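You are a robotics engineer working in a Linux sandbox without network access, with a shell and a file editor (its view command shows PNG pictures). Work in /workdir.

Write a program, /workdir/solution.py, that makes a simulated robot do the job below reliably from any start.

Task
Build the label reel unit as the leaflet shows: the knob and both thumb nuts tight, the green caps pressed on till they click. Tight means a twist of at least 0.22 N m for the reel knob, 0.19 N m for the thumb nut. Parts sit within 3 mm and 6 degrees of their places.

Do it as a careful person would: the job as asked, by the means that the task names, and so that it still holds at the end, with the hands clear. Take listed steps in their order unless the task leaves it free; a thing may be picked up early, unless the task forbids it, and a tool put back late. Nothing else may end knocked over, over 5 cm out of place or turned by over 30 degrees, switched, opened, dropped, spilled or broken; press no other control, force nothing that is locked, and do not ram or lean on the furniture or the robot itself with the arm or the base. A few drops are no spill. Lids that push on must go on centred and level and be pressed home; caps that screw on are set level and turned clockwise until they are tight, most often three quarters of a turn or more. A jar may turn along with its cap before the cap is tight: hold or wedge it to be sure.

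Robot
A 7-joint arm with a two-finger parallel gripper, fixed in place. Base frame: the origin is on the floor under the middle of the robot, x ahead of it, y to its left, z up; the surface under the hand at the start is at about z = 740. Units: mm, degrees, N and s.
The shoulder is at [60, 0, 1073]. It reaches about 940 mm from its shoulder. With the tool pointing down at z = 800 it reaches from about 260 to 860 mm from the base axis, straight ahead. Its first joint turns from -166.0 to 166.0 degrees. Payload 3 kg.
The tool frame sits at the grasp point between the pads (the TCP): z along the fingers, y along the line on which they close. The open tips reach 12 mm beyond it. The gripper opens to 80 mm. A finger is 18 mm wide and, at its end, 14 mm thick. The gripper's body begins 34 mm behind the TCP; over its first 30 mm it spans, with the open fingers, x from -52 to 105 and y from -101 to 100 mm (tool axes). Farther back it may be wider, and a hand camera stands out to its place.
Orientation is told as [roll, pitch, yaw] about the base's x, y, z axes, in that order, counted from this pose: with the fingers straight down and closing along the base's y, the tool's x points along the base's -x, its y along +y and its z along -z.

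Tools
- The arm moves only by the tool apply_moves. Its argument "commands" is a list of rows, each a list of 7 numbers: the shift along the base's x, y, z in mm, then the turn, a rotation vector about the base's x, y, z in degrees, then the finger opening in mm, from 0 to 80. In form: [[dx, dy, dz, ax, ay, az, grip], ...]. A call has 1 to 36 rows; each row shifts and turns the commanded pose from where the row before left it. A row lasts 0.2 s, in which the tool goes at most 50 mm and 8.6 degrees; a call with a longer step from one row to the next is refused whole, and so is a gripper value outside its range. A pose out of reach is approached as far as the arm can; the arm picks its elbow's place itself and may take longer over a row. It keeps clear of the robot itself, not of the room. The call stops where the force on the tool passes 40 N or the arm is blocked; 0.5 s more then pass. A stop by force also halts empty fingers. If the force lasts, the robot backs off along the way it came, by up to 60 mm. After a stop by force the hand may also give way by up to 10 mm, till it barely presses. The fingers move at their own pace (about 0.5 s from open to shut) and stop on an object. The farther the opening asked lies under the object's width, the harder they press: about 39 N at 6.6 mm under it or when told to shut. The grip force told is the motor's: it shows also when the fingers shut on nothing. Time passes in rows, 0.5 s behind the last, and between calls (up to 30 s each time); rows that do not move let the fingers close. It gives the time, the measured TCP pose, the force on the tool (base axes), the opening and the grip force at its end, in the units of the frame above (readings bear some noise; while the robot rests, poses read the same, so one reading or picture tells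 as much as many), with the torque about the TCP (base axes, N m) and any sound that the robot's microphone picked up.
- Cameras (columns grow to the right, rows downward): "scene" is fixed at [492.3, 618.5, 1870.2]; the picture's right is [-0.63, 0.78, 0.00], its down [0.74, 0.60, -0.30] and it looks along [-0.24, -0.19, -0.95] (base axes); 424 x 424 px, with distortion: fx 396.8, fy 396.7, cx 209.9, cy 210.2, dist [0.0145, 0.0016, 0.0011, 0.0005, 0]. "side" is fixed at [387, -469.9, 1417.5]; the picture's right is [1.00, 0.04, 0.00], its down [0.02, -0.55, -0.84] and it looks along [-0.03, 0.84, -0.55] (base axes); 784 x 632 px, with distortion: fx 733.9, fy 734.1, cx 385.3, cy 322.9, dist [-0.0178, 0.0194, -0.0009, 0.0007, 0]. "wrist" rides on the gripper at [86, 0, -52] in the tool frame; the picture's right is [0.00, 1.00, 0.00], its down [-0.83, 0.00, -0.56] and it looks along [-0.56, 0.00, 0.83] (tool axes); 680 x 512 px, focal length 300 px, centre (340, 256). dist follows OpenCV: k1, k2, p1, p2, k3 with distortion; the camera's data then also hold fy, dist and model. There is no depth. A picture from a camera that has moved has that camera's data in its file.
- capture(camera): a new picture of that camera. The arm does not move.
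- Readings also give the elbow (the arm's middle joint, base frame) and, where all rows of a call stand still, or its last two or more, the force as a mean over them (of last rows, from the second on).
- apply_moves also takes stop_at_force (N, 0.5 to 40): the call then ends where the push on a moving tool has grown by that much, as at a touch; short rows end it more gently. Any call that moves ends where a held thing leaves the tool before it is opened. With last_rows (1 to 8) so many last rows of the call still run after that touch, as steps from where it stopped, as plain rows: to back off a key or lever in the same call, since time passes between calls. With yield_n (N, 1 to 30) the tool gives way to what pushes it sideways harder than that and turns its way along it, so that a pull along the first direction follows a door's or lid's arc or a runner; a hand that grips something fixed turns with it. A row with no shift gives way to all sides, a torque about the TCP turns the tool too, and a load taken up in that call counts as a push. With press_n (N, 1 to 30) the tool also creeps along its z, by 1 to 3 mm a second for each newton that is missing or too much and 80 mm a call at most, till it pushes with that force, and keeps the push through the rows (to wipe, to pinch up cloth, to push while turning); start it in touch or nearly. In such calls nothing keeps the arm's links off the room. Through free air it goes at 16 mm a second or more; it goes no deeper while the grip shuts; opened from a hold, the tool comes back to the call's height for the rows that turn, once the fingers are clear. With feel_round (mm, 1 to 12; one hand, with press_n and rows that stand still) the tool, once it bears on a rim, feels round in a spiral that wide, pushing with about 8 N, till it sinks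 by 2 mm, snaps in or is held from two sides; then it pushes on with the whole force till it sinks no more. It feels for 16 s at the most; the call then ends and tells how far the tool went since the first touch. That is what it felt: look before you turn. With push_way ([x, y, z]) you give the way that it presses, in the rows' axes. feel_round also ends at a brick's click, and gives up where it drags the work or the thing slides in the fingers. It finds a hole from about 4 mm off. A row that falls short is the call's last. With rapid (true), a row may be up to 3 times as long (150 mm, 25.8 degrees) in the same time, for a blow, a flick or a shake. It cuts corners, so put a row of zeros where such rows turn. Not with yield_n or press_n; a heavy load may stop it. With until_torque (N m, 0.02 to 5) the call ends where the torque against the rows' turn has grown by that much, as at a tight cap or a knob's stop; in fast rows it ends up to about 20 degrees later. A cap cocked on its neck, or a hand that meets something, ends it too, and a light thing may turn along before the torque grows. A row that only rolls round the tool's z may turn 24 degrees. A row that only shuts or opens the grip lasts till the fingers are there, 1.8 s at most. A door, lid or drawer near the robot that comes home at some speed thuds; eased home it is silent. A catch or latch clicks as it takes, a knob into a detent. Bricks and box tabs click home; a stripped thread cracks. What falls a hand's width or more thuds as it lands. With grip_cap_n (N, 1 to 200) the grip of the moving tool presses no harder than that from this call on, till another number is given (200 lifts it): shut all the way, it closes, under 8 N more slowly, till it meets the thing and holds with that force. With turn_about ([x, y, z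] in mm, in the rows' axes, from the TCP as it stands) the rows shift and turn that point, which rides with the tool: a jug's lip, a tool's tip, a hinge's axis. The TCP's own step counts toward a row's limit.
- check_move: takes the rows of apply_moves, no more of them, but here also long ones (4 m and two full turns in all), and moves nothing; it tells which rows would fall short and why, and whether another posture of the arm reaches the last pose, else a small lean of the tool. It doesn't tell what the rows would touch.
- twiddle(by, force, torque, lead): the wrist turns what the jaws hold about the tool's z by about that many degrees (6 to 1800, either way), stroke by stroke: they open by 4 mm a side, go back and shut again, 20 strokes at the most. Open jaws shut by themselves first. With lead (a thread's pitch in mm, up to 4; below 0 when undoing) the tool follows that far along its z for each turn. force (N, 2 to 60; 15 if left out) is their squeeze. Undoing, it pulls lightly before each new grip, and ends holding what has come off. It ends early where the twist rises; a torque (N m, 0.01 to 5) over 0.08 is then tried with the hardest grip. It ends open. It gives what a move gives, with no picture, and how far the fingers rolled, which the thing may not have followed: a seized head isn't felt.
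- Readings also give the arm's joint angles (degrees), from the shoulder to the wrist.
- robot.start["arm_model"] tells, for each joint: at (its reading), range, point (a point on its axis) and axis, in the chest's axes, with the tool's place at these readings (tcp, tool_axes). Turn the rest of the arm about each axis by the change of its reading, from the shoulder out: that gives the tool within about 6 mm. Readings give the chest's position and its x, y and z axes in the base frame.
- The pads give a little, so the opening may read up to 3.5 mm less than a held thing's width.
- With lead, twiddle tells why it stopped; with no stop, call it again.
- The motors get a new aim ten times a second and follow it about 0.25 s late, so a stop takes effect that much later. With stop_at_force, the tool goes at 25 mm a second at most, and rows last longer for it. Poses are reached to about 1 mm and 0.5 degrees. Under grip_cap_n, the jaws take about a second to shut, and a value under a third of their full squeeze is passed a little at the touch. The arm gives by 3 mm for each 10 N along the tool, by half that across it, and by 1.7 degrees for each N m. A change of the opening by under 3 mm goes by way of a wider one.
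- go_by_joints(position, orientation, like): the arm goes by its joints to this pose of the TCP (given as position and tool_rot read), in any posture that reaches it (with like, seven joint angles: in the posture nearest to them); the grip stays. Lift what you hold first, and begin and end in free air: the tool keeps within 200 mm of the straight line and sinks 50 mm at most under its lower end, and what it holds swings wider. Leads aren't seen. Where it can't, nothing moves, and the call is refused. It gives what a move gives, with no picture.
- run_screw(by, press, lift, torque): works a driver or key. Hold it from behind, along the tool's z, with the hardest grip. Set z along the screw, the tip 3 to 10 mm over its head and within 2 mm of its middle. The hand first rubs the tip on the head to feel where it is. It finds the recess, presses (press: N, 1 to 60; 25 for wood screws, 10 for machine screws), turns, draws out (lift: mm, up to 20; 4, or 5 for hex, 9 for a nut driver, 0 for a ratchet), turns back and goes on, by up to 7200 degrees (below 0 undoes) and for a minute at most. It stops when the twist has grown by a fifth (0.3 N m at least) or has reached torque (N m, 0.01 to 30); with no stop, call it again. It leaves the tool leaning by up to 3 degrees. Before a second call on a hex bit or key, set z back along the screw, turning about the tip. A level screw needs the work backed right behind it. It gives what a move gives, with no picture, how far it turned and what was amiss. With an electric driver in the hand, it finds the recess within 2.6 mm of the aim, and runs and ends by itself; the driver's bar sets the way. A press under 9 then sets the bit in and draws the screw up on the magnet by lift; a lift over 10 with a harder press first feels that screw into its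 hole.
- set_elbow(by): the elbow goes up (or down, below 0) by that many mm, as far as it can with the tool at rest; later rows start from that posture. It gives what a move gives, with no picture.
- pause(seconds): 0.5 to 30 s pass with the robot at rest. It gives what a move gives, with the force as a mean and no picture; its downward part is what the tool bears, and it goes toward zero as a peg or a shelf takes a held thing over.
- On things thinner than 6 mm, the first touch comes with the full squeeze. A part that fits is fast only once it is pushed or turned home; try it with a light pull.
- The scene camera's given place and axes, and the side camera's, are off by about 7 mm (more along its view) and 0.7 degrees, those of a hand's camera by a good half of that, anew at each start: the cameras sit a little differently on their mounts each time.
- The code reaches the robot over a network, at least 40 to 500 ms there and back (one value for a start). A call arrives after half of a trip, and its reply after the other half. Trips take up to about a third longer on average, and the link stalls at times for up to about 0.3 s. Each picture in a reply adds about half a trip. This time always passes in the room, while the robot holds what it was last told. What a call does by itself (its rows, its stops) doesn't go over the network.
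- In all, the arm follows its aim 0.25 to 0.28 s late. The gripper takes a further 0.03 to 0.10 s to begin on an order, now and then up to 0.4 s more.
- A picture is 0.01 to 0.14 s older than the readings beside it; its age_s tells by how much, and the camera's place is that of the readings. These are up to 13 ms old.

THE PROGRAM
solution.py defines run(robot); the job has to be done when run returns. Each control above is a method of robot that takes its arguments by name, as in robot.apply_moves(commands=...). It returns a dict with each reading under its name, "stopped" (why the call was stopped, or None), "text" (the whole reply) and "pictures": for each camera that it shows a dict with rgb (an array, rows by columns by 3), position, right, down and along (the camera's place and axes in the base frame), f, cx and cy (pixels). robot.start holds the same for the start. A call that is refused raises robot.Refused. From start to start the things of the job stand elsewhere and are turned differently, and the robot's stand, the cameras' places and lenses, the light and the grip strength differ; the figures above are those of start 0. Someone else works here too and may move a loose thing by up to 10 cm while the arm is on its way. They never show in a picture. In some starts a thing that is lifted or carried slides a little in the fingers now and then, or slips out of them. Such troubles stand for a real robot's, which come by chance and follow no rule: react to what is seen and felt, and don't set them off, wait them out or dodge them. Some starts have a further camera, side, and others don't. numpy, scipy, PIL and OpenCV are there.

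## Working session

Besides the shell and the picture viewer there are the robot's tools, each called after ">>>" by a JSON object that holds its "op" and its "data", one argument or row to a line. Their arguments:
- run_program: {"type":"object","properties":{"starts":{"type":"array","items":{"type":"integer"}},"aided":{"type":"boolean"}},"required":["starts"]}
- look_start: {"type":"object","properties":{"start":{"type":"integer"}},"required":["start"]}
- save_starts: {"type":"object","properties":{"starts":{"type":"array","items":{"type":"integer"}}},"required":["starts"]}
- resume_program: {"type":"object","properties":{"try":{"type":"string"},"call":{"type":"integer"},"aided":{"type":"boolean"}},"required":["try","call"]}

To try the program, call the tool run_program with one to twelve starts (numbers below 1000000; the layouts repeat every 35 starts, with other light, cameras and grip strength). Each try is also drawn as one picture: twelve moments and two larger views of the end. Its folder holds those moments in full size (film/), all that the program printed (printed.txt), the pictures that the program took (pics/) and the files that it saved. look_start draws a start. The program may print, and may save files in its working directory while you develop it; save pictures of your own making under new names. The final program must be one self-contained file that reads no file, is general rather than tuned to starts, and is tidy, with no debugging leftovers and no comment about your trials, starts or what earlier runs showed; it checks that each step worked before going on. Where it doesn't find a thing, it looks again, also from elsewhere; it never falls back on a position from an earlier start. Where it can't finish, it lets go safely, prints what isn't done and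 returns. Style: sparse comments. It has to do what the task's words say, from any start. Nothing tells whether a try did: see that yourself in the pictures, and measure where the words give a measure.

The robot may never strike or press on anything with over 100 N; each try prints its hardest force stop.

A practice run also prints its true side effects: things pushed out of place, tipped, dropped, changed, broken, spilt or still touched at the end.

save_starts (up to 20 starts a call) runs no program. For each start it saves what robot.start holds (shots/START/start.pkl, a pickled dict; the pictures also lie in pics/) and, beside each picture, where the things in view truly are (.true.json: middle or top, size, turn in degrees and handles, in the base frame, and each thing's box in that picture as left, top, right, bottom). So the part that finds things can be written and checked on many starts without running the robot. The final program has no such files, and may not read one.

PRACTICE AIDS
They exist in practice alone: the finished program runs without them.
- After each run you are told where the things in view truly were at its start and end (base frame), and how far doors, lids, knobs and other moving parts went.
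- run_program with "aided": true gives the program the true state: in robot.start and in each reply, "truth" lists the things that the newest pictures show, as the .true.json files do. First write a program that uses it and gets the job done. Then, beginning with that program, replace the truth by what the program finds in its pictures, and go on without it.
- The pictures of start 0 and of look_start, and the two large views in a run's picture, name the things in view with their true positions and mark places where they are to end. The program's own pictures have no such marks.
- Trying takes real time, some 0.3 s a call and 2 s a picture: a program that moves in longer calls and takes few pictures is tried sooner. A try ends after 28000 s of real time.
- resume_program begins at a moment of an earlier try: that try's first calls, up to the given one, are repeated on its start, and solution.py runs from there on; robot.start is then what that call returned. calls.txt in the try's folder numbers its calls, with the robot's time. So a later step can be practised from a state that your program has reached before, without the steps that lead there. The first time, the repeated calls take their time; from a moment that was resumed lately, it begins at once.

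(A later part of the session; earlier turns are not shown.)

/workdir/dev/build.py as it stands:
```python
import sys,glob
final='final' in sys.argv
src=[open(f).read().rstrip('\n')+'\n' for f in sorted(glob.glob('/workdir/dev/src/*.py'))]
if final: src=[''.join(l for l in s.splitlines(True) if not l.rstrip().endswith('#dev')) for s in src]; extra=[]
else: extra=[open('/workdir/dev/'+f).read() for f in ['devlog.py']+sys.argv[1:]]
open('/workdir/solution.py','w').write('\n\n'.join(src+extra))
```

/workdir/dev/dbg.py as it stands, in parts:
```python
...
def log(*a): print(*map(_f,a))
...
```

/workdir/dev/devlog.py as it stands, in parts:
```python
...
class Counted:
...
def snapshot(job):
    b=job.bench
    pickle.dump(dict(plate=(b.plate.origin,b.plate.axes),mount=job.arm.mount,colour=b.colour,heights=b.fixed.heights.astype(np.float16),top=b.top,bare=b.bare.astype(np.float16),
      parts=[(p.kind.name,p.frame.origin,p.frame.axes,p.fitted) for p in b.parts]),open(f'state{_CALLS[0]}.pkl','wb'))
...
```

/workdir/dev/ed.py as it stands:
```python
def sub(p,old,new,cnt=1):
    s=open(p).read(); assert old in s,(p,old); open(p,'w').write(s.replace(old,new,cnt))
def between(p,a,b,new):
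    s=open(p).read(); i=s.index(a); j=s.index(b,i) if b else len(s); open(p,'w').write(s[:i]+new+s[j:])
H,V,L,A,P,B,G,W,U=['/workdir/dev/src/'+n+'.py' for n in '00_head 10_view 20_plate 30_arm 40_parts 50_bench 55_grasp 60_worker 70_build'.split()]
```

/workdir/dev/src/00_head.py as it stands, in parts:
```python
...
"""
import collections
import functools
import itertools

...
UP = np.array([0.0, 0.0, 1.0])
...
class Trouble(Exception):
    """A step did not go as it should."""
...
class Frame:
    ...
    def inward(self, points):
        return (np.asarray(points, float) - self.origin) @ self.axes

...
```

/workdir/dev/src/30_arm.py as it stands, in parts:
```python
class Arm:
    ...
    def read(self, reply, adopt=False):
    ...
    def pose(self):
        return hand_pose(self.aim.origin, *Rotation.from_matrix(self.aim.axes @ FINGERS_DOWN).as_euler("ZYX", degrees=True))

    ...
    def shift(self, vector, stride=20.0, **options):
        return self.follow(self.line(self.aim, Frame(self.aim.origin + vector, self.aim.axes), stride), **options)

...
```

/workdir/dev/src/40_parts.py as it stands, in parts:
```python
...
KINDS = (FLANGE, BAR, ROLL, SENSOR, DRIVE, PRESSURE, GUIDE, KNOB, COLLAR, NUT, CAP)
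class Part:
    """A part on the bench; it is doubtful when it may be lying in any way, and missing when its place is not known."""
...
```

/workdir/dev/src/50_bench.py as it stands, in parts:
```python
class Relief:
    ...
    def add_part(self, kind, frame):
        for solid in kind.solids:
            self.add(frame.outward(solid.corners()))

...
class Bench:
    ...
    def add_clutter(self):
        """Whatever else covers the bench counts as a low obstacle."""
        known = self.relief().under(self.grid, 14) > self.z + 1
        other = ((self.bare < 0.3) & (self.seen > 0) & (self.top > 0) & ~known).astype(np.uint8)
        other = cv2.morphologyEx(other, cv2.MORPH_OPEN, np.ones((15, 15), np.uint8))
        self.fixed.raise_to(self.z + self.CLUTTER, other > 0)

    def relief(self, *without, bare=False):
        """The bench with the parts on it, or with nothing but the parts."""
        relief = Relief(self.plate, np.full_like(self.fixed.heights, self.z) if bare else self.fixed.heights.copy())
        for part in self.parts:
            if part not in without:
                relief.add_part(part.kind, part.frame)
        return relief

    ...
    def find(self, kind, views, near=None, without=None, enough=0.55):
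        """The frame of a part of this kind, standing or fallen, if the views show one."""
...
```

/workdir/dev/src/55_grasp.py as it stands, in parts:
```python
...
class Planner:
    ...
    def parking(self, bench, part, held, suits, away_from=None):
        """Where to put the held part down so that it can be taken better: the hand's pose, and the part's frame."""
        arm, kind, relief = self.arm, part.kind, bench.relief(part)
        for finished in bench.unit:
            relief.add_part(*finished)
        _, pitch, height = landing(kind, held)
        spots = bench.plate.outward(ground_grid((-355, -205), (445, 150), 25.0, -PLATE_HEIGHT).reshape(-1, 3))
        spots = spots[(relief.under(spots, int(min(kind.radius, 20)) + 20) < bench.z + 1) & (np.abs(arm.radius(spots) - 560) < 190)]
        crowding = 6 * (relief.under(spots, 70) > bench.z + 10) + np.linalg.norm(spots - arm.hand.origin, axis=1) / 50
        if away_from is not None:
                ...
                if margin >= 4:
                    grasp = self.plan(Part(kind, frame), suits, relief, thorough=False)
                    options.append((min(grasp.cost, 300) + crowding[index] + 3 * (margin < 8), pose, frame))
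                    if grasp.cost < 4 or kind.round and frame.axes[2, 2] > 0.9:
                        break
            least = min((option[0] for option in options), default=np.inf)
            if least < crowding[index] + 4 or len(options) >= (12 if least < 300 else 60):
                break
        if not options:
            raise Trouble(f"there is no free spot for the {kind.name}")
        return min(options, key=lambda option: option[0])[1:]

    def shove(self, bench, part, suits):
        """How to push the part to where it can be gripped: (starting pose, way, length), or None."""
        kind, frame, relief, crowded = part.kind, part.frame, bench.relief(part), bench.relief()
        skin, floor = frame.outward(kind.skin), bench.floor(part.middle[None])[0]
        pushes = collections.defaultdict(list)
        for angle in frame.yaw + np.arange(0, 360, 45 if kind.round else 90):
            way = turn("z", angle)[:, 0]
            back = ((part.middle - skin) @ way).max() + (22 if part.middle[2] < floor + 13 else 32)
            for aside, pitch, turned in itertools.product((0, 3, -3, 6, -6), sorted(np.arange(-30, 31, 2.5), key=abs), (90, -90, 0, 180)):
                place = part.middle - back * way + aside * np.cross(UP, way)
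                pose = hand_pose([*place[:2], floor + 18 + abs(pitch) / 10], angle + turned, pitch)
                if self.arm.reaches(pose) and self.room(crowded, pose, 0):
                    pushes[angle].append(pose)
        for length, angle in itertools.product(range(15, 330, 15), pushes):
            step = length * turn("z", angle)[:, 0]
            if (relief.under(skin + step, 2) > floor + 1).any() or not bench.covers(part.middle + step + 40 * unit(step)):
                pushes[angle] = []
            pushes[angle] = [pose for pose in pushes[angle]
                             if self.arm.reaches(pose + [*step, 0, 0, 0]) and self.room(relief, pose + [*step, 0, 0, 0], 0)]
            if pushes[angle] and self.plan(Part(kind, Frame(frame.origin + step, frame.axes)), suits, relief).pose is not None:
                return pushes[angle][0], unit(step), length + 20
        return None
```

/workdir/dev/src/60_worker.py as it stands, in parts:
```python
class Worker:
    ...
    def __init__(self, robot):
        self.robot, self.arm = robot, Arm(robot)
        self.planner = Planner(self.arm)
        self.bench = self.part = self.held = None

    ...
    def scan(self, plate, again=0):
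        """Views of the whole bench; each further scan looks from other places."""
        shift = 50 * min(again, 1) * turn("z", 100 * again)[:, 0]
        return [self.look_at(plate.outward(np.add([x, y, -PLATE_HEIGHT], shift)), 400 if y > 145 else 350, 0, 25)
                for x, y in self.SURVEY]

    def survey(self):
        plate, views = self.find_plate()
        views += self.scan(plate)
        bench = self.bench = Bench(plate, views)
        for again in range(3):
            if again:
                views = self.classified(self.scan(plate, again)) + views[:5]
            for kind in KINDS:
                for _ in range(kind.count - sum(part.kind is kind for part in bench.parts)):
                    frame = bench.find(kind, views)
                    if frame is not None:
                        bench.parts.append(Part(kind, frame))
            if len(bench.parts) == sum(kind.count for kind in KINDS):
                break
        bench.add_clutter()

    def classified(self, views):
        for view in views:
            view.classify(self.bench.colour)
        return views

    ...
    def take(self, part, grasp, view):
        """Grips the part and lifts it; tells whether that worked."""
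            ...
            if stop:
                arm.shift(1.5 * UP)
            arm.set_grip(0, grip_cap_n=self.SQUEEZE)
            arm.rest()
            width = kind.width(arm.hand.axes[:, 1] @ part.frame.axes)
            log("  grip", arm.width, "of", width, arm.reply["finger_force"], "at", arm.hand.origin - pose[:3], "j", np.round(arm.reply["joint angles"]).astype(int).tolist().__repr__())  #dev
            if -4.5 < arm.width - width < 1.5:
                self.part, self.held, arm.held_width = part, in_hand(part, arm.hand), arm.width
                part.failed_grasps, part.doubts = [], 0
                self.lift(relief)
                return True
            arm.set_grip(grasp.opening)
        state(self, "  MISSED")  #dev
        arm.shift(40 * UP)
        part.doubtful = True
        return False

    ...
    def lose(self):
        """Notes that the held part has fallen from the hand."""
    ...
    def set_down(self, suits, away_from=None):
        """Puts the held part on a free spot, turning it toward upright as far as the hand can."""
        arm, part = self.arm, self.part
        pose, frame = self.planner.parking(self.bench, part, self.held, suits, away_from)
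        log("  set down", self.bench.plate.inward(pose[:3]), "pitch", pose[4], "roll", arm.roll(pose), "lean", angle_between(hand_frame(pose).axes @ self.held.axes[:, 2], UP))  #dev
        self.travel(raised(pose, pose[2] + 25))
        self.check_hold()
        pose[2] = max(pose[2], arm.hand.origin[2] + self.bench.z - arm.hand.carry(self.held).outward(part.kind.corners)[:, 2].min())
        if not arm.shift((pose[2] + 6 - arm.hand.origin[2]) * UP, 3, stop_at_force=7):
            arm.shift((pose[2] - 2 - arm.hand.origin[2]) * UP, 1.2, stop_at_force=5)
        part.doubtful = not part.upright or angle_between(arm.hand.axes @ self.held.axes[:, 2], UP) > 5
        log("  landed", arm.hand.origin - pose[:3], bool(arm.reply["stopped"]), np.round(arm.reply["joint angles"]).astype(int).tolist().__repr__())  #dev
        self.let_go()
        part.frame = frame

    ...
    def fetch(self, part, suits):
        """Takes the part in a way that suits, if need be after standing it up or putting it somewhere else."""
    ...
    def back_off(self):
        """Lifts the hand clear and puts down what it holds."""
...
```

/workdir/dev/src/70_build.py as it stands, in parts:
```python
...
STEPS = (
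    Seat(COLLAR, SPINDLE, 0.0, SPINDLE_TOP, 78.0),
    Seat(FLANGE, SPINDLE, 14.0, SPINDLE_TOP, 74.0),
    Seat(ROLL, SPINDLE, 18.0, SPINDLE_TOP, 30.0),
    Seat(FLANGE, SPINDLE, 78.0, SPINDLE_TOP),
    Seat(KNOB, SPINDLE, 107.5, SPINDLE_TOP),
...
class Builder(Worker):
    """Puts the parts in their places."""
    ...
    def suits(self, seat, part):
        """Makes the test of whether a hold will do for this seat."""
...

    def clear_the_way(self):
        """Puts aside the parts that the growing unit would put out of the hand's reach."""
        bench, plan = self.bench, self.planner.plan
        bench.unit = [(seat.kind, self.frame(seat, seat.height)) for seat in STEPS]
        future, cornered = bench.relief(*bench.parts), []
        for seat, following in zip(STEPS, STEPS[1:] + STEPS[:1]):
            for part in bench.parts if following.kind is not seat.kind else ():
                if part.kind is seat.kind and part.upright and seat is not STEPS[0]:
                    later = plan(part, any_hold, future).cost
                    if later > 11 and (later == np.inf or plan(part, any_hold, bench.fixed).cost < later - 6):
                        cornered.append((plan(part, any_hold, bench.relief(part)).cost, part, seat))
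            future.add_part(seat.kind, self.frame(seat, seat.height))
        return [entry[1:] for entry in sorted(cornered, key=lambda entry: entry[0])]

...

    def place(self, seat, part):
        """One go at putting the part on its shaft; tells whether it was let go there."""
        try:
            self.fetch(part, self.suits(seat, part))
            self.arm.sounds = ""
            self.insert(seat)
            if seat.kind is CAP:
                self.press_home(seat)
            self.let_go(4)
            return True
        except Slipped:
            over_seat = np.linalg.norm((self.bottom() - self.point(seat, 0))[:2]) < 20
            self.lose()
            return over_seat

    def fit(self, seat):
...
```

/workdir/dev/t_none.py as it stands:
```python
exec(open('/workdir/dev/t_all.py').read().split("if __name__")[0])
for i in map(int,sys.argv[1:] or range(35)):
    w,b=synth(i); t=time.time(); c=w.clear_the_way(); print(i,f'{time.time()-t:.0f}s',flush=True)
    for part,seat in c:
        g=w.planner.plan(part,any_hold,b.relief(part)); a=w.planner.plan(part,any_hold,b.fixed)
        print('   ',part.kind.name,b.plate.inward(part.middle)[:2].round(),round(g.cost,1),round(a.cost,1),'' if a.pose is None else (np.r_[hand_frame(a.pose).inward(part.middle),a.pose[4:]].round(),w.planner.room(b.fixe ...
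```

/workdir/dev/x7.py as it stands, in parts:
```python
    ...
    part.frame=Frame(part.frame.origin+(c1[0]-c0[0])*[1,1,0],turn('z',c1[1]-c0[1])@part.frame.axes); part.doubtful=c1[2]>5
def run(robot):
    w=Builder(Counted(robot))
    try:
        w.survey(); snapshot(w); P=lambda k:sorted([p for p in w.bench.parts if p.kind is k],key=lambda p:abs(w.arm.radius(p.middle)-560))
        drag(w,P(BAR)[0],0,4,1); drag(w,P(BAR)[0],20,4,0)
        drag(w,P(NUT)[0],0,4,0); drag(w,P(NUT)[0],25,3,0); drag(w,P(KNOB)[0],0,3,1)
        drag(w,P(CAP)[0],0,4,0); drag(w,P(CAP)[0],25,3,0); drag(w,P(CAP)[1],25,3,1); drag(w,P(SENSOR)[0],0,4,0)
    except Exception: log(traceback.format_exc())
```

```bash
cd /workdir; cat > /tmp/e1.py <<'EOF'
exec(open('/workdir/dev/ed.py').read())
between(U,'    def clear_the_way(self):','    def place(self, seat, part):','''    def cornered(self):
        """The parts that the growing unit would put out of the hand's reach, with their seats."""
        bench, plan = self.bench, self.planner.plan
        future, found = bench.relief(*bench.parts), []
        for seat, following in zip(STEPS, STEPS[1:] + STEPS[:1]):
            for part in bench.parts if following.kind is not seat.kind else ():
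                if part.kind is seat.kind and part.upright and not part.missing and seat is not STEPS[0]:
                    later = plan(part, any_hold, future).cost
                    if later > 11 and (later == np.inf or plan(part, any_hold, bench.fixed).cost < later - 6):
                        found.append((plan(part, any_hold, bench.relief(part)).cost, part, seat))
            future.add_part(seat.kind, self.frame(seat, seat.height))
        return [entry[1:] for entry in sorted(found, key=lambda entry: entry[0])]

    def clear_the_way(self):
        """Puts cornered parts aside while the plate is still bare."""
        self.bench.unit = [(seat.kind, self.frame(seat, seat.height)) for seat in STEPS]
        for part, seat in self.cornered():
            log("== aside", part.kind.name, self.bench.plate.inward(part.middle))  #dev
            for _ in range(4):
                try:
                    self.fetch(part, any_hold)
                    self.set_down(self.suits(seat, part))
                    break
                except Slipped:
                    self.lose()
                except Trouble:
                    log(traceback.format_exc())  #dev
                    self.back_off()
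                    break

    def choose(self, seat):
        """The loose part for this seat that is easiest to take."""
        parts = [part for part in self.bench.parts if part.kind is seat.kind and not part.fitted]
        parts = [part for part in parts if not part.missing] or parts[:1]
        return min(parts, key=lambda part: len(parts) > 1
                   and self.planner.plan(part, self.suits(seat, part), self.bench.relief(part)).cost)

''')
between(U,'def run(robot):',None,'''def run(robot):
    robot = Counted(robot)  #dev
    builder, done = Builder(robot), 0
    try:
        builder.survey()
        snapshot(builder)  #dev
        builder.clear_the_way()
        for seat in STEPS:
            builder.fit(seat)
            done += 1
        builder.arm.shift(60 * UP)
        log("ALL DONE")  #dev
    except (Trouble, robot.Refused) as trouble:
        log(traceback.format_exc())  #dev
        print(f"Stopped: {trouble}. Not done: " + ", ".join(seat.kind.name for seat in STEPS[done:]))
        with contextlib.suppress(Trouble, robot.Refused):
            builder.back_off()
''')
sub(H,'import collections\n','import collections\nimport contextlib\n')
between(W,'        for again in range(3):\n            if again:\n                views = self.classified(self.scan','    def classified(','''        wanted = [kind for kind in KINDS for _ in range(kind.count)]
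        for again in range(3):
            if again:
                views = self.classified(self.scan(plate, again)) + views[:5]
            for kind in list(wanted):
                frame = bench.find(kind, views)
                if frame is not None:
                    bench.parts.append(Part(kind, frame))
                    wanted.remove(kind)
            if not wanted:
                return bench.add_clutter()
        for kind in wanted:
            bench.parts.append(Part(kind, Frame(plate.origin - 100 * UP, plate.axes)))
            bench.parts[-1].missing = True

''')
sub(G,'suits, relief).pose is not None:\n                return pushes','suits, relief, False).pose is not None:\n                return pushes')
# put back where it came from if there is no free spot
sub(G,'''        if not options:
            raise Trouble(f"there is no free spot for the {kind.name}")
        return min(options, key=lambda option: option[0])[1:]''','''        return min(options, key=lambda option: option[0])[1:] if options else None''')
sub(W,'''        pose, frame = self.planner.parking(self.bench, part, self.held, suits, away_from)
''','''        pose, frame = self.planner.parking(self.bench, part, self.held, suits, away_from) or (self.taken_at, part.frame)
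''')
sub(W,'self.bench = self.part = self.held = None','self.bench = self.part = self.held = self.taken_at = None')
sub(W,'''                part.failed_grasps, part.doubts = [], 0
''','''                part.failed_grasps, part.doubts, self.taken_at = [], 0, pose.copy()
''')
sub(G,'''the hand's pose, and the part's frame."""''','''(the hand's pose, the part's frame), or None."""''')
EOF
python3 /tmp/e1.py; sed -i 's/c=w.clear_the_way()/b.unit=[(s.kind,w.frame(s,s.height)) for s in STEPS]; c=w.cornered()/' dev/t_none.py; python3 dev/build.py; cat dev/dbg.py; cat dev/t_hold.py; python3 dev/t_none.py 33 30
```

```text
exec(open('/workdir/dev/load.py').read()); exec(open('/workdir/dev/devlog.py').read())
import json
np.set_printoptions(suppress=True,linewidth=200,precision=2)
def log(*a): print(*map(_f,a))
_s=open('/workdir/dev/x3.py').read(); exec(_s[:_s.index('def put(')])
class Run:
    def __init__(s,name,state=None):
        s.dir=glob.glob(f'/workdir/runs/{name}*')[0]; s.hands=pickle.load(open(s.dir+'/hands.pkl','rb'))
        s.pics=sorted(glob.glob(s.dir+'/pics/*_wrist.png'),key=lambda f:int(os.path.basename(f).split('_')[0]))[1:]
        s.states={int(os.path.basename(f)[5:-4]):f for f in glob.glob(s.dir+'/state*.pkl')}
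        s.arm=type('A',(),{})(); s.bench=None
        if s.states: restore(s,s.states[min(s.states)])
    def at(s,call): restore(s,s.states[max(k for k in s.states if k<=call)]); return s.bench
    def view(s,call):
        k=max(i for i,h in enumerate(s.hands) if h[0]<=call); f=s.pics[k]; _,o,a,w=s.hands[k]
        j=json.load(open(f[:-4]+'.json')); j=j.get('camera',j)
        pic=dict(j,rgb=cv2.imread(f)[...,::-1]); v=View(pic,Frame(o,a),w)
        if s.bench is not None: v.camera=v.corrected(s.arm.mount); v.classify(s.bench.colour)
        return v
def draw(v,items=(),gamma=.8,scale=1):
    im=cv2.resize((255*(v.rgb[...,::-1]/255.)**gamma).astype(np.uint8),None,fx=scale,fy=scale,interpolation=cv2.INTER_CUBIC)
    for kind,f in items:
        p,_,_=kind.edges(f.inward(v.camera.origin),2.5,False)
        for q in (v.project(f.outward(p))+.5)*scale-.5: cv2.circle(im,tuple((q*16).astype(int)),10,(255,0,255),-1,cv2.LINE_AA,4)
    return im
def show(ims,n=3): cv2.imwrite('/workdir/dev/t.png',tile(list(ims),n))
exec(open('/workdir/dev/dbg.py').read())
r=Run(sys.argv[1]); KN={k.name:k for k in KINDS}; H=pickle.load(open(r.dir+'/holds.pkl','rb')); ims=[]
for c,n,o,a in H:
    if int(sys.argv[2])<=c<=int(sys.argv[3]):
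        v=r.view(c); ims.append(draw(v,[(KN[n],v.hand.carry(Frame(o,a)))],scale=2)[200:1024,380:980]); print(c,n,o)
show(ims,4)
33 3s
    shaft cap [ 59. 151.] 8.3 5.1 (array([0., 0., 7., 0., 0.]), 4)
    bearing bar [ -62. -104.] 27.1 27.1 (array([-13.,   0.,   8.,   0.,   0.]), 2)
30 3s
    shaft cap [228. 246.] inf inf 
```

>>> {"op": "run_program", "data": {
  "starts": [2,4,16,26,27,33],
  "aided": true
}}

```text
start 2: the program ran to its end; ended at 1589 s after 529 calls; force stops 0; side effects: none; picture: runs/020_start2/film.png
truly, at the start (base frame, mm): spacer collar middle [471.0, 563.0, 747.0], turned 131.0 degrees; reel flange middle [132.0, 572.0, 751.0], turned 160.0 degrees; reel flange middle [261.0, 651.0, 751.0], turned 143.0 degrees; small label roll middle [209.0, 767.0, 770.0], turned -114.0 degrees; label sensor middle [211.0, 511.0, 763.0], turned 81.0 degrees; drive roller middle [697.0, 331.0, 772.0], turned 171.0 degrees; pressure roller middle [264.0, 438.0, 772.0], turned -75.0 degrees; guide roller middle [503.0, 490.0, 772.0], turned -61.0 degrees; guide roller middle [541.0, 164.0, 777.0], turned -3.0 degrees; bearing bar middle [284.0, 303.0, 747.0], turned 103.0 degrees; reel knob middle [10.0, 592.0, 750.0], turned -147.0 degrees; thumb nut middle [502.0, 306.0, 748.0], turned 133.0 degrees; thumb nut middle [775.0, 259.0, 748.0], turned 108.0 degrees; shaft cap middle [315.0, 426.0, 748.0], turned -82.0 degrees; shaft cap middle [315.0, 262.0, 748.0], turned -170.0 degrees; small parts tray middle [471.0, 212.0, 744.0], turned -41.0 degrees
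truly, at the end (base frame, mm): spacer collar middle [342.0, 548.0, 767.0], turned -71.0 degrees; reel flange middle [343.0, 548.0, 785.0], turned 121.0 degrees; reel flange middle [342.0, 547.0, 849.0], turned 106.0 degrees; small label roll middle [342.0, 548.0, 808.0], turned -151.0 degrees; label sensor middle [298.0, 488.0, 783.0], turned 135.0 degrees; drive roller middle [396.0, 422.0, 794.0], turned -84.0 degrees; pressure roller middle [414.0, 405.0, 794.0], turned -7.0 degrees; guide roller middle [487.0, 445.0, 794.0], turned -61.0 degrees; guide roller middle [438.0, 494.0, 794.0], turned 5.0 degrees; bearing bar middle [405.0, 413.0, 835.0], turned 135.0 degrees; reel knob middle [342.0, 547.0, 870.0], turned 137.0 degrees; thumb nut middle [439.0, 380.0, 850.0], turned 65.0 degrees; thumb nut middle [371.0, 448.0, 850.0], turned 100.0 degrees; shaft cap middle [438.0, 494.0, 835.0], turned -7.0 degrees; shaft cap middle [487.0, 445.0, 835.0], turned -160.0 degrees; roller tray middle [593.0, 310.0, 750.0], turned -45.0 degrees

start 4: the program ran to its end; ended at 1682 s after 613 calls; force stops 0; side effects: none; picture: runs/020_start4/film.png
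truly, at the start (base frame, mm): spacer collar middle [756.0, 293.0, 747.0], turned 20.0 degrees; reel flange middle [526.0, 99.0, 751.0], turned 74.0 degrees; reel flange middle [787.0, 163.0, 751.0], turned 165.0 degrees; small label roll middle [678.0, 207.0, 770.0], turned 90.0 degrees; label sensor middle [595.0, 250.0, 763.0], turned -155.0 degrees; drive roller middle [867.0, -250.0, 772.0], turned -95.0 degrees; pressure roller middle [879.0, -297.0, 772.0], turned 171.0 degrees; guide roller middle [578.0, -294.0, 777.0], turned -87.0 degrees; guide roller middle [814.0, -400.0, 772.0], turned 166.0 degrees; bearing bar middle [829.0, -47.0, 747.0], turned 94.0 degrees; reel knob middle [702.0, 302.0, 750.0], turned 84.0 degrees; thumb nut middle [623.0, -5.0, 748.0], turned -12.0 degrees; thumb nut middle [503.0, -127.0, 748.0], turned -148.0 degrees; shaft cap middle [818.0, -194.0, 748.0], turned 162.0 degrees; shaft cap middle [824.0, -248.0, 748.0], turned 140.0 degrees; small parts tray middle [556.0, -292.0, 744.0], turned -91.0 degrees
truly, at the end (base frame, mm): spacer collar middle [730.0, 45.0, 767.0], turned 1.0 degrees; reel flange middle [729.0, 45.0, 849.0], turned 59.0 degrees; reel flange middle [729.0, 45.0, 785.0], turned 151.0 degrees; small label roll middle [729.0, 45.0, 808.0], turned 75.0 degrees; label sensor middle [656.0, 35.0, 783.0], turned 90.0 degrees; drive roller middle [679.0, -81.0, 794.0], turned 10.0 degrees; pressure roller middle [679.0, -106.0, 794.0], turned 149.0 degrees; guide roller middle [759.0, -60.0, 794.0], turned -72.0 degrees; guide roller middle [760.0, -130.0, 794.0], turned -60.0 degrees; bearing bar middle [679.0, -94.0, 835.0], turned 90.0 degrees; reel knob middle [729.0, 45.0, 870.0], turned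 52.0 degrees; thumb nut middle [679.0, -45.0, 850.0], turned -42.0 degrees; thumb nut middle [679.0, -142.0, 850.0], turned -161.0 degrees; shaft cap middle [759.0, -60.0, 835.0], turned 153.0 degrees; shaft cap middle [759.0, -130.0, 835.0], turned 155.0 degrees; roller tray middle [739.0, -300.0, 750.0], turned -90.0 degrees

start 16: the program ran to its end; ended at 1522 s after 515 calls; force stops 0; side effects: none; picture: runs/020_start16/film.png
truly, at the start (base frame, mm): spacer collar middle [281.0, 590.0, 747.0], turned 17.0 degrees; reel flange middle [366.0, 527.0, 751.0], turned 137.0 degrees; reel flange middle [167.0, 526.0, 751.0], turned 26.0 degrees; small label roll middle [443.0, 716.0, 770.0], turned -16.0 degrees; label sensor middle [430.0, 612.0, 763.0], turned -1.0 degrees; drive roller middle [759.0, 129.0, 777.0], turned -117.0 degrees; pressure roller middle [529.0, 195.0, 772.0], turned -56.0 degrees; guide roller middle [788.0, 176.0, 772.0], turned 125.0 degrees; guide roller middle [895.0, 309.0, 772.0], turned 12.0 degrees; bearing bar middle [501.0, 313.0, 747.0], turned 148.0 degrees; reel knob middle [317.0, 713.0, 750.0], turned -67.0 degrees; thumb nut middle [648.0, 501.0, 748.0], turned -38.0 degrees; thumb nut middle [684.0, 40.0, 748.0], turned -7.0 degrees; shaft cap middle [614.0, 520.0, 748.0], turned 138.0 degrees; shaft cap middle [604.0, 152.0, 748.0], turned 44.0 degrees
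truly, at the end (base frame, mm): spacer collar middle [519.0, 512.0, 767.0], turned -11.0 degrees; reel flange middle [519.0, 512.0, 785.0], turned 121.0 degrees; reel flange middle [519.0, 512.0, 849.0], turned -1.0 degrees; small label roll middle [521.0, 512.0, 808.0], turned -31.0 degrees; label sensor middle [475.0, 453.0, 783.0], turned -45.0 degrees; drive roller middle [573.0, 387.0, 794.0], turned 10.0 degrees; pressure roller middle [591.0, 369.0, 794.0], turned 56.0 degrees; guide roller middle [615.0, 458.0, 794.0], turned 109.0 degrees; guide roller middle [664.0, 409.0, 794.0], turned 139.0 degrees; bearing bar middle [582.0, 379.0, 835.0], turned 135.0 degrees; reel knob middle [519.0, 512.0, 870.0], turned -116.0 degrees; thumb nut middle [547.0, 413.0, 850.0], turned -71.0 degrees; thumb nut middle [616.0, 344.0, 850.0], turned 8.0 degrees; shaft cap middle [664.0, 409.0, 835.0], turned 142.0 degrees; shaft cap middle [614.0, 459.0, 835.0], turned 58.0 degrees; roller tray middle [770.0, 275.0, 750.0], turned -45.0 degrees

start 26: the program ran to its end; ended at 1484 s after 464 calls; force stops 0; side effects: none; picture: runs/020_start26/film.png
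truly, at the start (base frame, mm): spacer collar middle [420.0, 563.0, 747.0], turned -130.0 degrees; reel flange middle [300.0, 527.0, 751.0], turned -103.0 degrees; reel flange middle [399.0, 698.0, 751.0], turned -87.0 degrees; small label roll middle [369.0, 260.0, 770.0], turned -12.0 degrees; label sensor middle [479.0, 633.0, 763.0], turned -104.0 degrees; drive roller middle [536.0, 173.0, 772.0], turned -164.0 degrees; pressure roller middle [756.0, 373.0, 772.0], turned 64.0 degrees; guide roller middle [847.0, 149.0, 772.0], turned 148.0 degrees; guide roller middle [651.0, 491.0, 772.0], turned 60.0 degrees; bearing bar middle [459.0, 227.0, 747.0], turned 26.0 degrees; reel knob middle [191.0, 600.0, 750.0], turned -89.0 degrees; thumb nut middle [437.0, 327.0, 748.0], turned 96.0 degrees; thumb nut middle [633.0, 229.0, 750.0], turned 46.0 degrees; shaft cap middle [728.0, 160.0, 748.0], turned 131.0 degrees; shaft cap middle [803.0, 259.0, 748.0], turned -173.0 degrees
truly, at the end (base frame, mm): spacer collar middle [483.0, 476.0, 767.0], turned -161.0 degrees; reel flange middle [483.0, 477.0, 785.0], turned -125.0 degrees; reel flange middle [483.0, 477.0, 849.0], turned -110.0 degrees; small label roll middle [484.0, 478.0, 808.0], turned -5.0 degrees; label sensor middle [439.0, 418.0, 783.0], turned -45.0 degrees; drive roller middle [538.0, 353.0, 794.0], turned -52.0 degrees; pressure roller middle [555.0, 335.0, 794.0], turned 4.0 degrees; guide roller middle [579.0, 424.0, 794.0], turned 170.0 degrees; guide roller middle [629.0, 374.0, 794.0], turned 67.0 degrees; bearing bar middle [546.0, 344.0, 835.0], turned -45.0 degrees; reel knob middle [484.0, 477.0, 870.0], turned -148.0 degrees; thumb nut middle [512.0, 378.0, 850.0], turned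 73.0 degrees; thumb nut middle [581.0, 309.0, 850.0], turned -25.0 degrees; shaft cap middle [629.0, 374.0, 835.0], turned 139.0 degrees; shaft cap middle [579.0, 424.0, 835.0], turned 164.0 degrees; roller tray middle [735.0, 240.0, 750.0], turned -45.0 degrees

start 27: the program ran to its end; ended at 1876 s after 668 calls; force stops 0; side effects: none; picture: runs/020_start27/film.png
truly, at the start (base frame, mm): spacer collar middle [477.0, 552.0, 747.0], turned 87.0 degrees; reel flange middle [189.0, 723.0, 751.0], turned 4.0 degrees; reel flange middle [26.0, 633.0, 751.0], turned 172.0 degrees; small label roll middle [410.0, 607.0, 770.0], turned -105.0 degrees; label sensor middle [37.0, 761.0, 763.0], turned -25.0 degrees; drive roller middle [637.0, 510.0, 772.0], turned -149.0 degrees; pressure roller middle [527.0, 519.0, 772.0], turned 132.0 degrees; guide roller middle [585.0, 465.0, 772.0], turned -28.0 degrees; guide roller middle [457.0, 300.0, 777.0], turned -5.0 degrees; bearing bar middle [228.0, 494.0, 747.0], turned 150.0 degrees; reel knob middle [358.0, 676.0, 750.0], turned -30.0 degrees; thumb nut middle [322.0, 370.0, 748.0], turned -126.0 degrees; thumb nut middle [349.0, 210.0, 748.0], turned 85.0 degrees; shaft cap middle [297.0, 327.0, 748.0], turned 95.0 degrees; shaft cap middle [640.0, 405.0, 748.0], turned -150.0 degrees; small parts tray middle [468.0, 294.0, 744.0], turned -35.0 degrees
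truly, at the end (base frame, mm): spacer collar middle [272.0, 618.0, 767.0], turned 127.0 degrees; reel flange middle [272.0, 618.0, 785.0], turned -31.0 degrees; reel flange middle [272.0, 618.0, 849.0], turned 121.0 degrees; small label roll middle [272.0, 618.0, 808.0], turned -120.0 degrees; label sensor middle [227.0, 559.0, 783.0], turned -45.0 degrees; drive roller middle [325.0, 493.0, 794.0], turned -66.0 degrees; pressure roller middle [343.0, 475.0, 794.0], turned -138.0 degrees; guide roller middle [417.0, 515.0, 794.0], turned -29.0 degrees; guide roller middle [367.0, 565.0, 794.0], turned -13.0 degrees; bearing bar middle [335.0, 485.0, 835.0], turned 135.0 degrees; reel knob middle [272.0, 618.0, 870.0], turned -68.0 degrees; thumb nut middle [368.0, 450.0, 850.0], turned -164.0 degrees; thumb nut middle [300.0, 519.0, 850.0], turned 61.0 degrees; shaft cap middle [367.0, 565.0, 835.0], turned 58.0 degrees; shaft cap middle [416.0, 515.0, 835.0], turned -148.0 degrees; roller tray middle [523.0, 381.0, 750.0], turned -45.0 degrees

start 33: the program ran to its end; ended at 1398 s after 501 calls; force stops 0; side effects: none; picture: runs/020_start33/film.png
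truly, at the start (base frame, mm): spacer collar middle [512.0, 633.0, 747.0], turned -101.0 degrees; reel flange middle [590.0, 508.0, 751.0], turned -35.0 degrees; reel flange middle [213.0, 460.0, 751.0], turned 143.0 degrees; small label roll middle [370.0, 587.0, 770.0], turned -114.0 degrees; label sensor middle [305.0, 723.0, 763.0], turned -85.0 degrees; drive roller middle [740.0, 145.0, 772.0], turned -51.0 degrees; pressure roller middle [725.0, 25.0, 772.0], turned 58.0 degrees; guide roller middle [463.0, 200.0, 772.0], turned -152.0 degrees; guide roller middle [743.0, 394.0, 772.0], turned 42.0 degrees; bearing bar middle [409.0, 380.0, 747.0], turned 141.0 degrees; reel knob middle [280.0, 544.0, 750.0], turned 95.0 degrees; thumb nut middle [364.0, 331.0, 748.0], turned 44.0 degrees; thumb nut middle [802.0, 74.0, 748.0], turned -132.0 degrees; shaft cap middle [675.0, 475.0, 748.0], turned 176.0 degrees; shaft cap middle [536.0, 114.0, 748.0], turned 139.0 degrees
truly, at the end (base frame, mm): spacer collar middle [484.0, 477.0, 767.0], turned -109.0 degrees; reel flange middle [484.0, 477.0, 785.0], turned -31.0 degrees; reel flange middle [484.0, 477.0, 849.0], turned 118.0 degrees; small label roll middle [484.0, 477.0, 808.0], turned -130.0 degrees; label sensor middle [439.0, 417.0, 783.0], turned -45.0 degrees; drive roller middle [537.0, 352.0, 794.0], turned 69.0 degrees; pressure roller middle [555.0, 335.0, 794.0], turned -167.0 degrees; guide roller middle [629.0, 374.0, 794.0], turned -137.0 degrees; guide roller middle [579.0, 424.0, 794.0], turned 42.0 degrees; bearing bar middle [546.0, 344.0, 835.0], turned 135.0 degrees; reel knob middle [484.0, 477.0, 870.0], turned 35.0 degrees; thumb nut middle [581.0, 309.0, 850.0], turned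 16.0 degrees; thumb nut middle [512.0, 378.0, 850.0], turned -122.0 degrees; shaft cap middle [629.0, 374.0, 835.0], turned 178.0 degrees; shaft cap middle [579.0, 424.0, 835.0], turned 155.0 degrees; roller tray middle [735.0, 240.0, 750.0], turned -45.0 degrees
```

```bash
cd /workdir; cp -r dev/src dev/src_020; for d in runs/020*; do echo "### $d"; cat $d/printed.txt; grep -E "aside|TROUBLE|SLIPPED|MISSED|SLID|NOT THERE|gone\?|push|neighbour|examined|wring|ALL DONE|set down|elbow" $d/log.txt | cut -c1-150; done
```

```text
### runs/020_start16
37|67|79 == aside bearing bar [53.0 -138.3 -13.0]
48|118|82   set down [-54.5 -191.7 -2.2] pitch -8.00 roll -78.76 lean 2.10
55|132|83 == aside thumb nut [24.2 98.3 -11.5]
66|157|91   set down [-155.3 -175.3 -3.8] pitch 0.00 roll -10.23 lean 0.10
73|173|92 == aside shaft cap [-14.0 87.6 -11.8]
84|193|95   set down [-254.3 -181.4 -6.4] pitch 0.00 roll 1.81 lean 0.00
232|649|115   wring 0.36 16 4 11 23 16 26 22 21 25 18 35 36 37 | 34.20 34.30 [-1.5 1.1 -0.8]
463|1281|146   wring 0.29 20 22 23 28 26 28 34 | 33.90 24.70 [-0.5 -0.2 0.7]
512|1517|150   wring 0.29 9 5 3 11 14 8 18 24 20 31 27 28 | 34.00 24.40 [-1.6 0.8 2.9]
515|1522|150 ALL DONE
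### runs/020_start2
37|68|67 == aside shaft cap [-8.3 -90.0 -11.9]
43|116|72   gone? shaft cap [315.6 260.9 747.6] 0.00 0.72
54|145|80   set down [-81.0 -211.1 -3.2] pitch 0.00 roll -37.43 lean 0.10
189|581|101   wring 0.37 22 18 21 30 32 33 46 | 36.70 34.30 [0.8 5.1 0.7]
331|877|124   examined 1.06 [315.5 261.3 747.6] axis [1.9 -9.8 0.0] TRUE err [0.5 -0.7 -0.4] tilt 90 vs 90
339|894|140   set down [244.0 -212.2 -5.6] pitch 0.00 roll 192.26 lean 90.00
357|954|144   examined 1.08 [414.0 167.1 747.8] axis [-6.0 8.0 0.0] TRUE err [0.0 0.1 -0.2] tilt 90 vs 90
365|975|146   set down [246.1 -196.3 -3.5] pitch 48.00 roll 12.43 lean 16.90
374|998|147   elbow [148.7 11.0 -110.9 159.8 12.7 24.6 75.4] [0.2 -0.6 -1.0]
378|1007|147   elbow [139.8 3.0 -118.6 155.1 6.9 26.6 -120.2] [1.1 0.2 -1.5]
382|1015|147   elbow [100.6 11.3 -74.6 142.2 12.8 55.7 -10.3] [-0.6 0.7 -1.3]
384|1016|150   examined 1.02 [417.2 170.9 747.5] axis [0.0 0.0 10.0] TRUE err [0.2 -0.1 -0.5] tilt 0 vs 0
405|1060|152   elbow [109.6 -2.8 -56.1 139.0 -2.1 67.8 1.8] [-2.2 -1.2 0.0]
430|1114|157   elbow [36.3 49.2 -26.1 66.2 19.4 78.9 -8.5] [-1.1 0.6 1.8]
474|1340|161   wring 0.29 6 6 10 10 21 20 21 27 28 29 30 | 37.00 24.70 [2.8 1.5 2.7]
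526|1584|166   wring 0.28 13 9 -1 10 11 12 12 17 21 20 26 28 23 34 | 37.10 24.70 [3.5 2.1 0.1]
529|1589|166 ALL DONE
### runs/020_start26
177|559|85   wring 0.35 12 23 18 9 13 14 26 28 17 18 19 35 19 36 49 | 40.00 34.40 [2.7 -0.5 1.2]
409|1222|117   wring 0.28 7 5 12 12 18 21 23 33 29 | 39.40 24.80 [1.0 -5.3 0.4]
461|1479|125   wring 0.30 14 17 9 4 12 17 17 19 22 21 31 28 32 | 39.80 24.60 [2.9 -1.4 3.0]
464|1484|125 ALL DONE
### runs/020_start27
17|41|6   elbow [36.7 24.3 30.1 110.3 -19.8 42.0 -157.2] [0.3 -0.3 1.0]
38|82|68 == aside reel knob [-54.9 116.7 -9.5]
49|135|71   set down [-205.4 -55.0 0.1] pitch 10.00 roll 53.79 lean 0.10
56|151|72 == aside bearing bar [-18.2 -103.6 -13.0]
67|177|76   set down [-115.3 -193.4 -4.7] pitch 0.00 roll 70.03 lean 0.10
216|662|97   wring 0.39 17 14 12 12 13 6 6 5 16 9 22 19 17 22 32 25 28 27 44 46 | 22.00 34.40 [-2.3 4.5 -1.0]
379|1051|119   elbow [73.5 15.7 8.9 115.4 -2.2 74.6 2.0] [-1.6 -0.1 1.5]
474|1371|126   wring 0.22 11 10 7 4 2 1 -1 11 12 17 11 20 21 24 18 19 16 15 8 8 6 4 0 2 0 -10 1 15 22 19 13 21 12 13 12 10 1 8 -1 3 | 21.70 25.20 [1.2
530|1486|127   wring 0.23 8 5 -4 -5 -3 17 22 20 22 18 18 15 13 11 5 6 -4 0 -4 -4 9 17 21 14 19 15 18 12 7 11 7 5 -1 3 0 1 11 26 23 19 | 22.00 25.20 [-
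609|1770|131   wring 0.21 15 18 17 21 20 16 16 21 14 13 8 9 6 3 6 1 -1 -2 10 20 19 15 22 20 10 12 5 9 5 6 1 3 -9 -4 15 18 26 20 16 17 | 22.20 25.20 [0
665|1870|132   wring 0.23 20 11 16 10 12 10 2 2 7 -2 -1 -6 2 18 25 17 20 12 14 14 9 11 11 0 7 4 -1 2 15 20 29 19 19 16 11 16 11 10 5 2 | 21.90 25.30 [
668|1876|132 ALL DONE
### runs/020_start33
17|35|7   elbow [16.3 26.5 27.3 107.2 -19.6 42.5 -157.6] [-0.1 0.6 -0.2]
38|68|65 == aside bearing bar [-59.0 -106.1 -13.0]
44|113|70   gone? bearing bar [409.2 379.9 747.3] 0.00 1.00
55|139|77   set down [-158.3 -177.7 -1.1] pitch -14.00 roll 9.04 lean 0.90
225|580|97   wring 0.30 4 0 3 5 -1 0 -1 3 1 5 5 5 8 9 1 9 2 9 4 7 12 9 12 13 15 23 14 19 16 25 19 36 34 19 27 23 26 23 15 -6 | 35.10 34.30 [-1.8 -1.8 
454|1168|124   wring 0.29 17 14 17 18 25 13 12 16 10 8 2 -3 -4 15 27 26 33 | 34.50 24.80 [-0.7 -0.6 3.0]
498|1394|129   wring 0.30 17 18 18 19 17 25 34 31 | 34.80 25.00 [0.6 -0.8 0.0]
501|1398|129 ALL DONE
### runs/020_start4
8|19|6   elbow [-1.2 25.5 -2.6 99.1 14.2 60.5 61.7] [-0.1 -0.8 0.8]
38|69|121 == aside thumb nut [-24.5 -90.7 -11.5]
49|117|124   set down [-30.0 -155.3 -3.5] pitch 0.00 roll 0.55 lean 0.20
56|130|125 == aside bearing bar [16.6 114.7 -13.0]
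67|156|132   set down [356.4 -42.6 0.3] pitch -4.00 roll 141.18 lean 0.99
71|167|133   hold 0.31 [-1.0 0.0 2.9] 2.85 0.91 SLID
106|234|139   SLIPPED [-193.2 73.6 23.6] from [-193.1 73.4 -9.0]
123|272|151   examined 0.91 [788.4 164.0 751.1] axis [-0.0 0.0 10.0] TRUE err [0.4 -0.0 0.1] tilt 0 vs 0
198|426|163   SLIPPED [-319.1 -9.1 167.8] from [-331.6 -12.5 -9.5]
215|462|170   examined 0.99 [700.6 300.7 749.8] axis [-0.0 0.0 10.0] TRUE err [-0.4 -0.3 -0.2] tilt 0 vs 0
260|693|173   wring 0.35 19 21 19 18 17 25 18 12 26 37 30 37 | 27.70 34.50 [0.3 0.0 -0.7]
406|996|202   set down [420.3 -129.6 -4.8] pitch -4.00 roll 2.96 lean 1.00
442|1061|207   MISSED tcp [320.3 -56.3 6.2] F [0.2 0.8 1.2] Mz -0.01 w 38.30 0.20 stopped in row 8: the force on the tool changed by as much as was as
452|1082|229   examined 0.83 [656.8 -404.1 746.7] axis [0.0 0.0 10.0] TRUE err [-0.2 0.9 -0.3] tilt 0 vs 0
522|1374|237   wring 0.28 12 5 9 1 -2 10 12 15 16 23 21 21 28 27 29 25 31 | 27.50 25.10 [-1.3 -2.7 0.8]
536|1398|238   SLIPPED [111.7 -34.4 135.2] from [97.4 -211.5 -11.5]
561|1449|247   examined 0.94 [582.1 -135.9 748.1] axis [0.0 -0.0 10.0] TRUE err [0.1 0.1 0.1] tilt 0 vs 0
610|1678|251   wring 0.29 5 7 7 -1 -11 17 12 13 23 22 26 31 24 32 | 27.30 24.70 [-0.7 -0.8 -0.2]
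613|1682|251 ALL DONE
```

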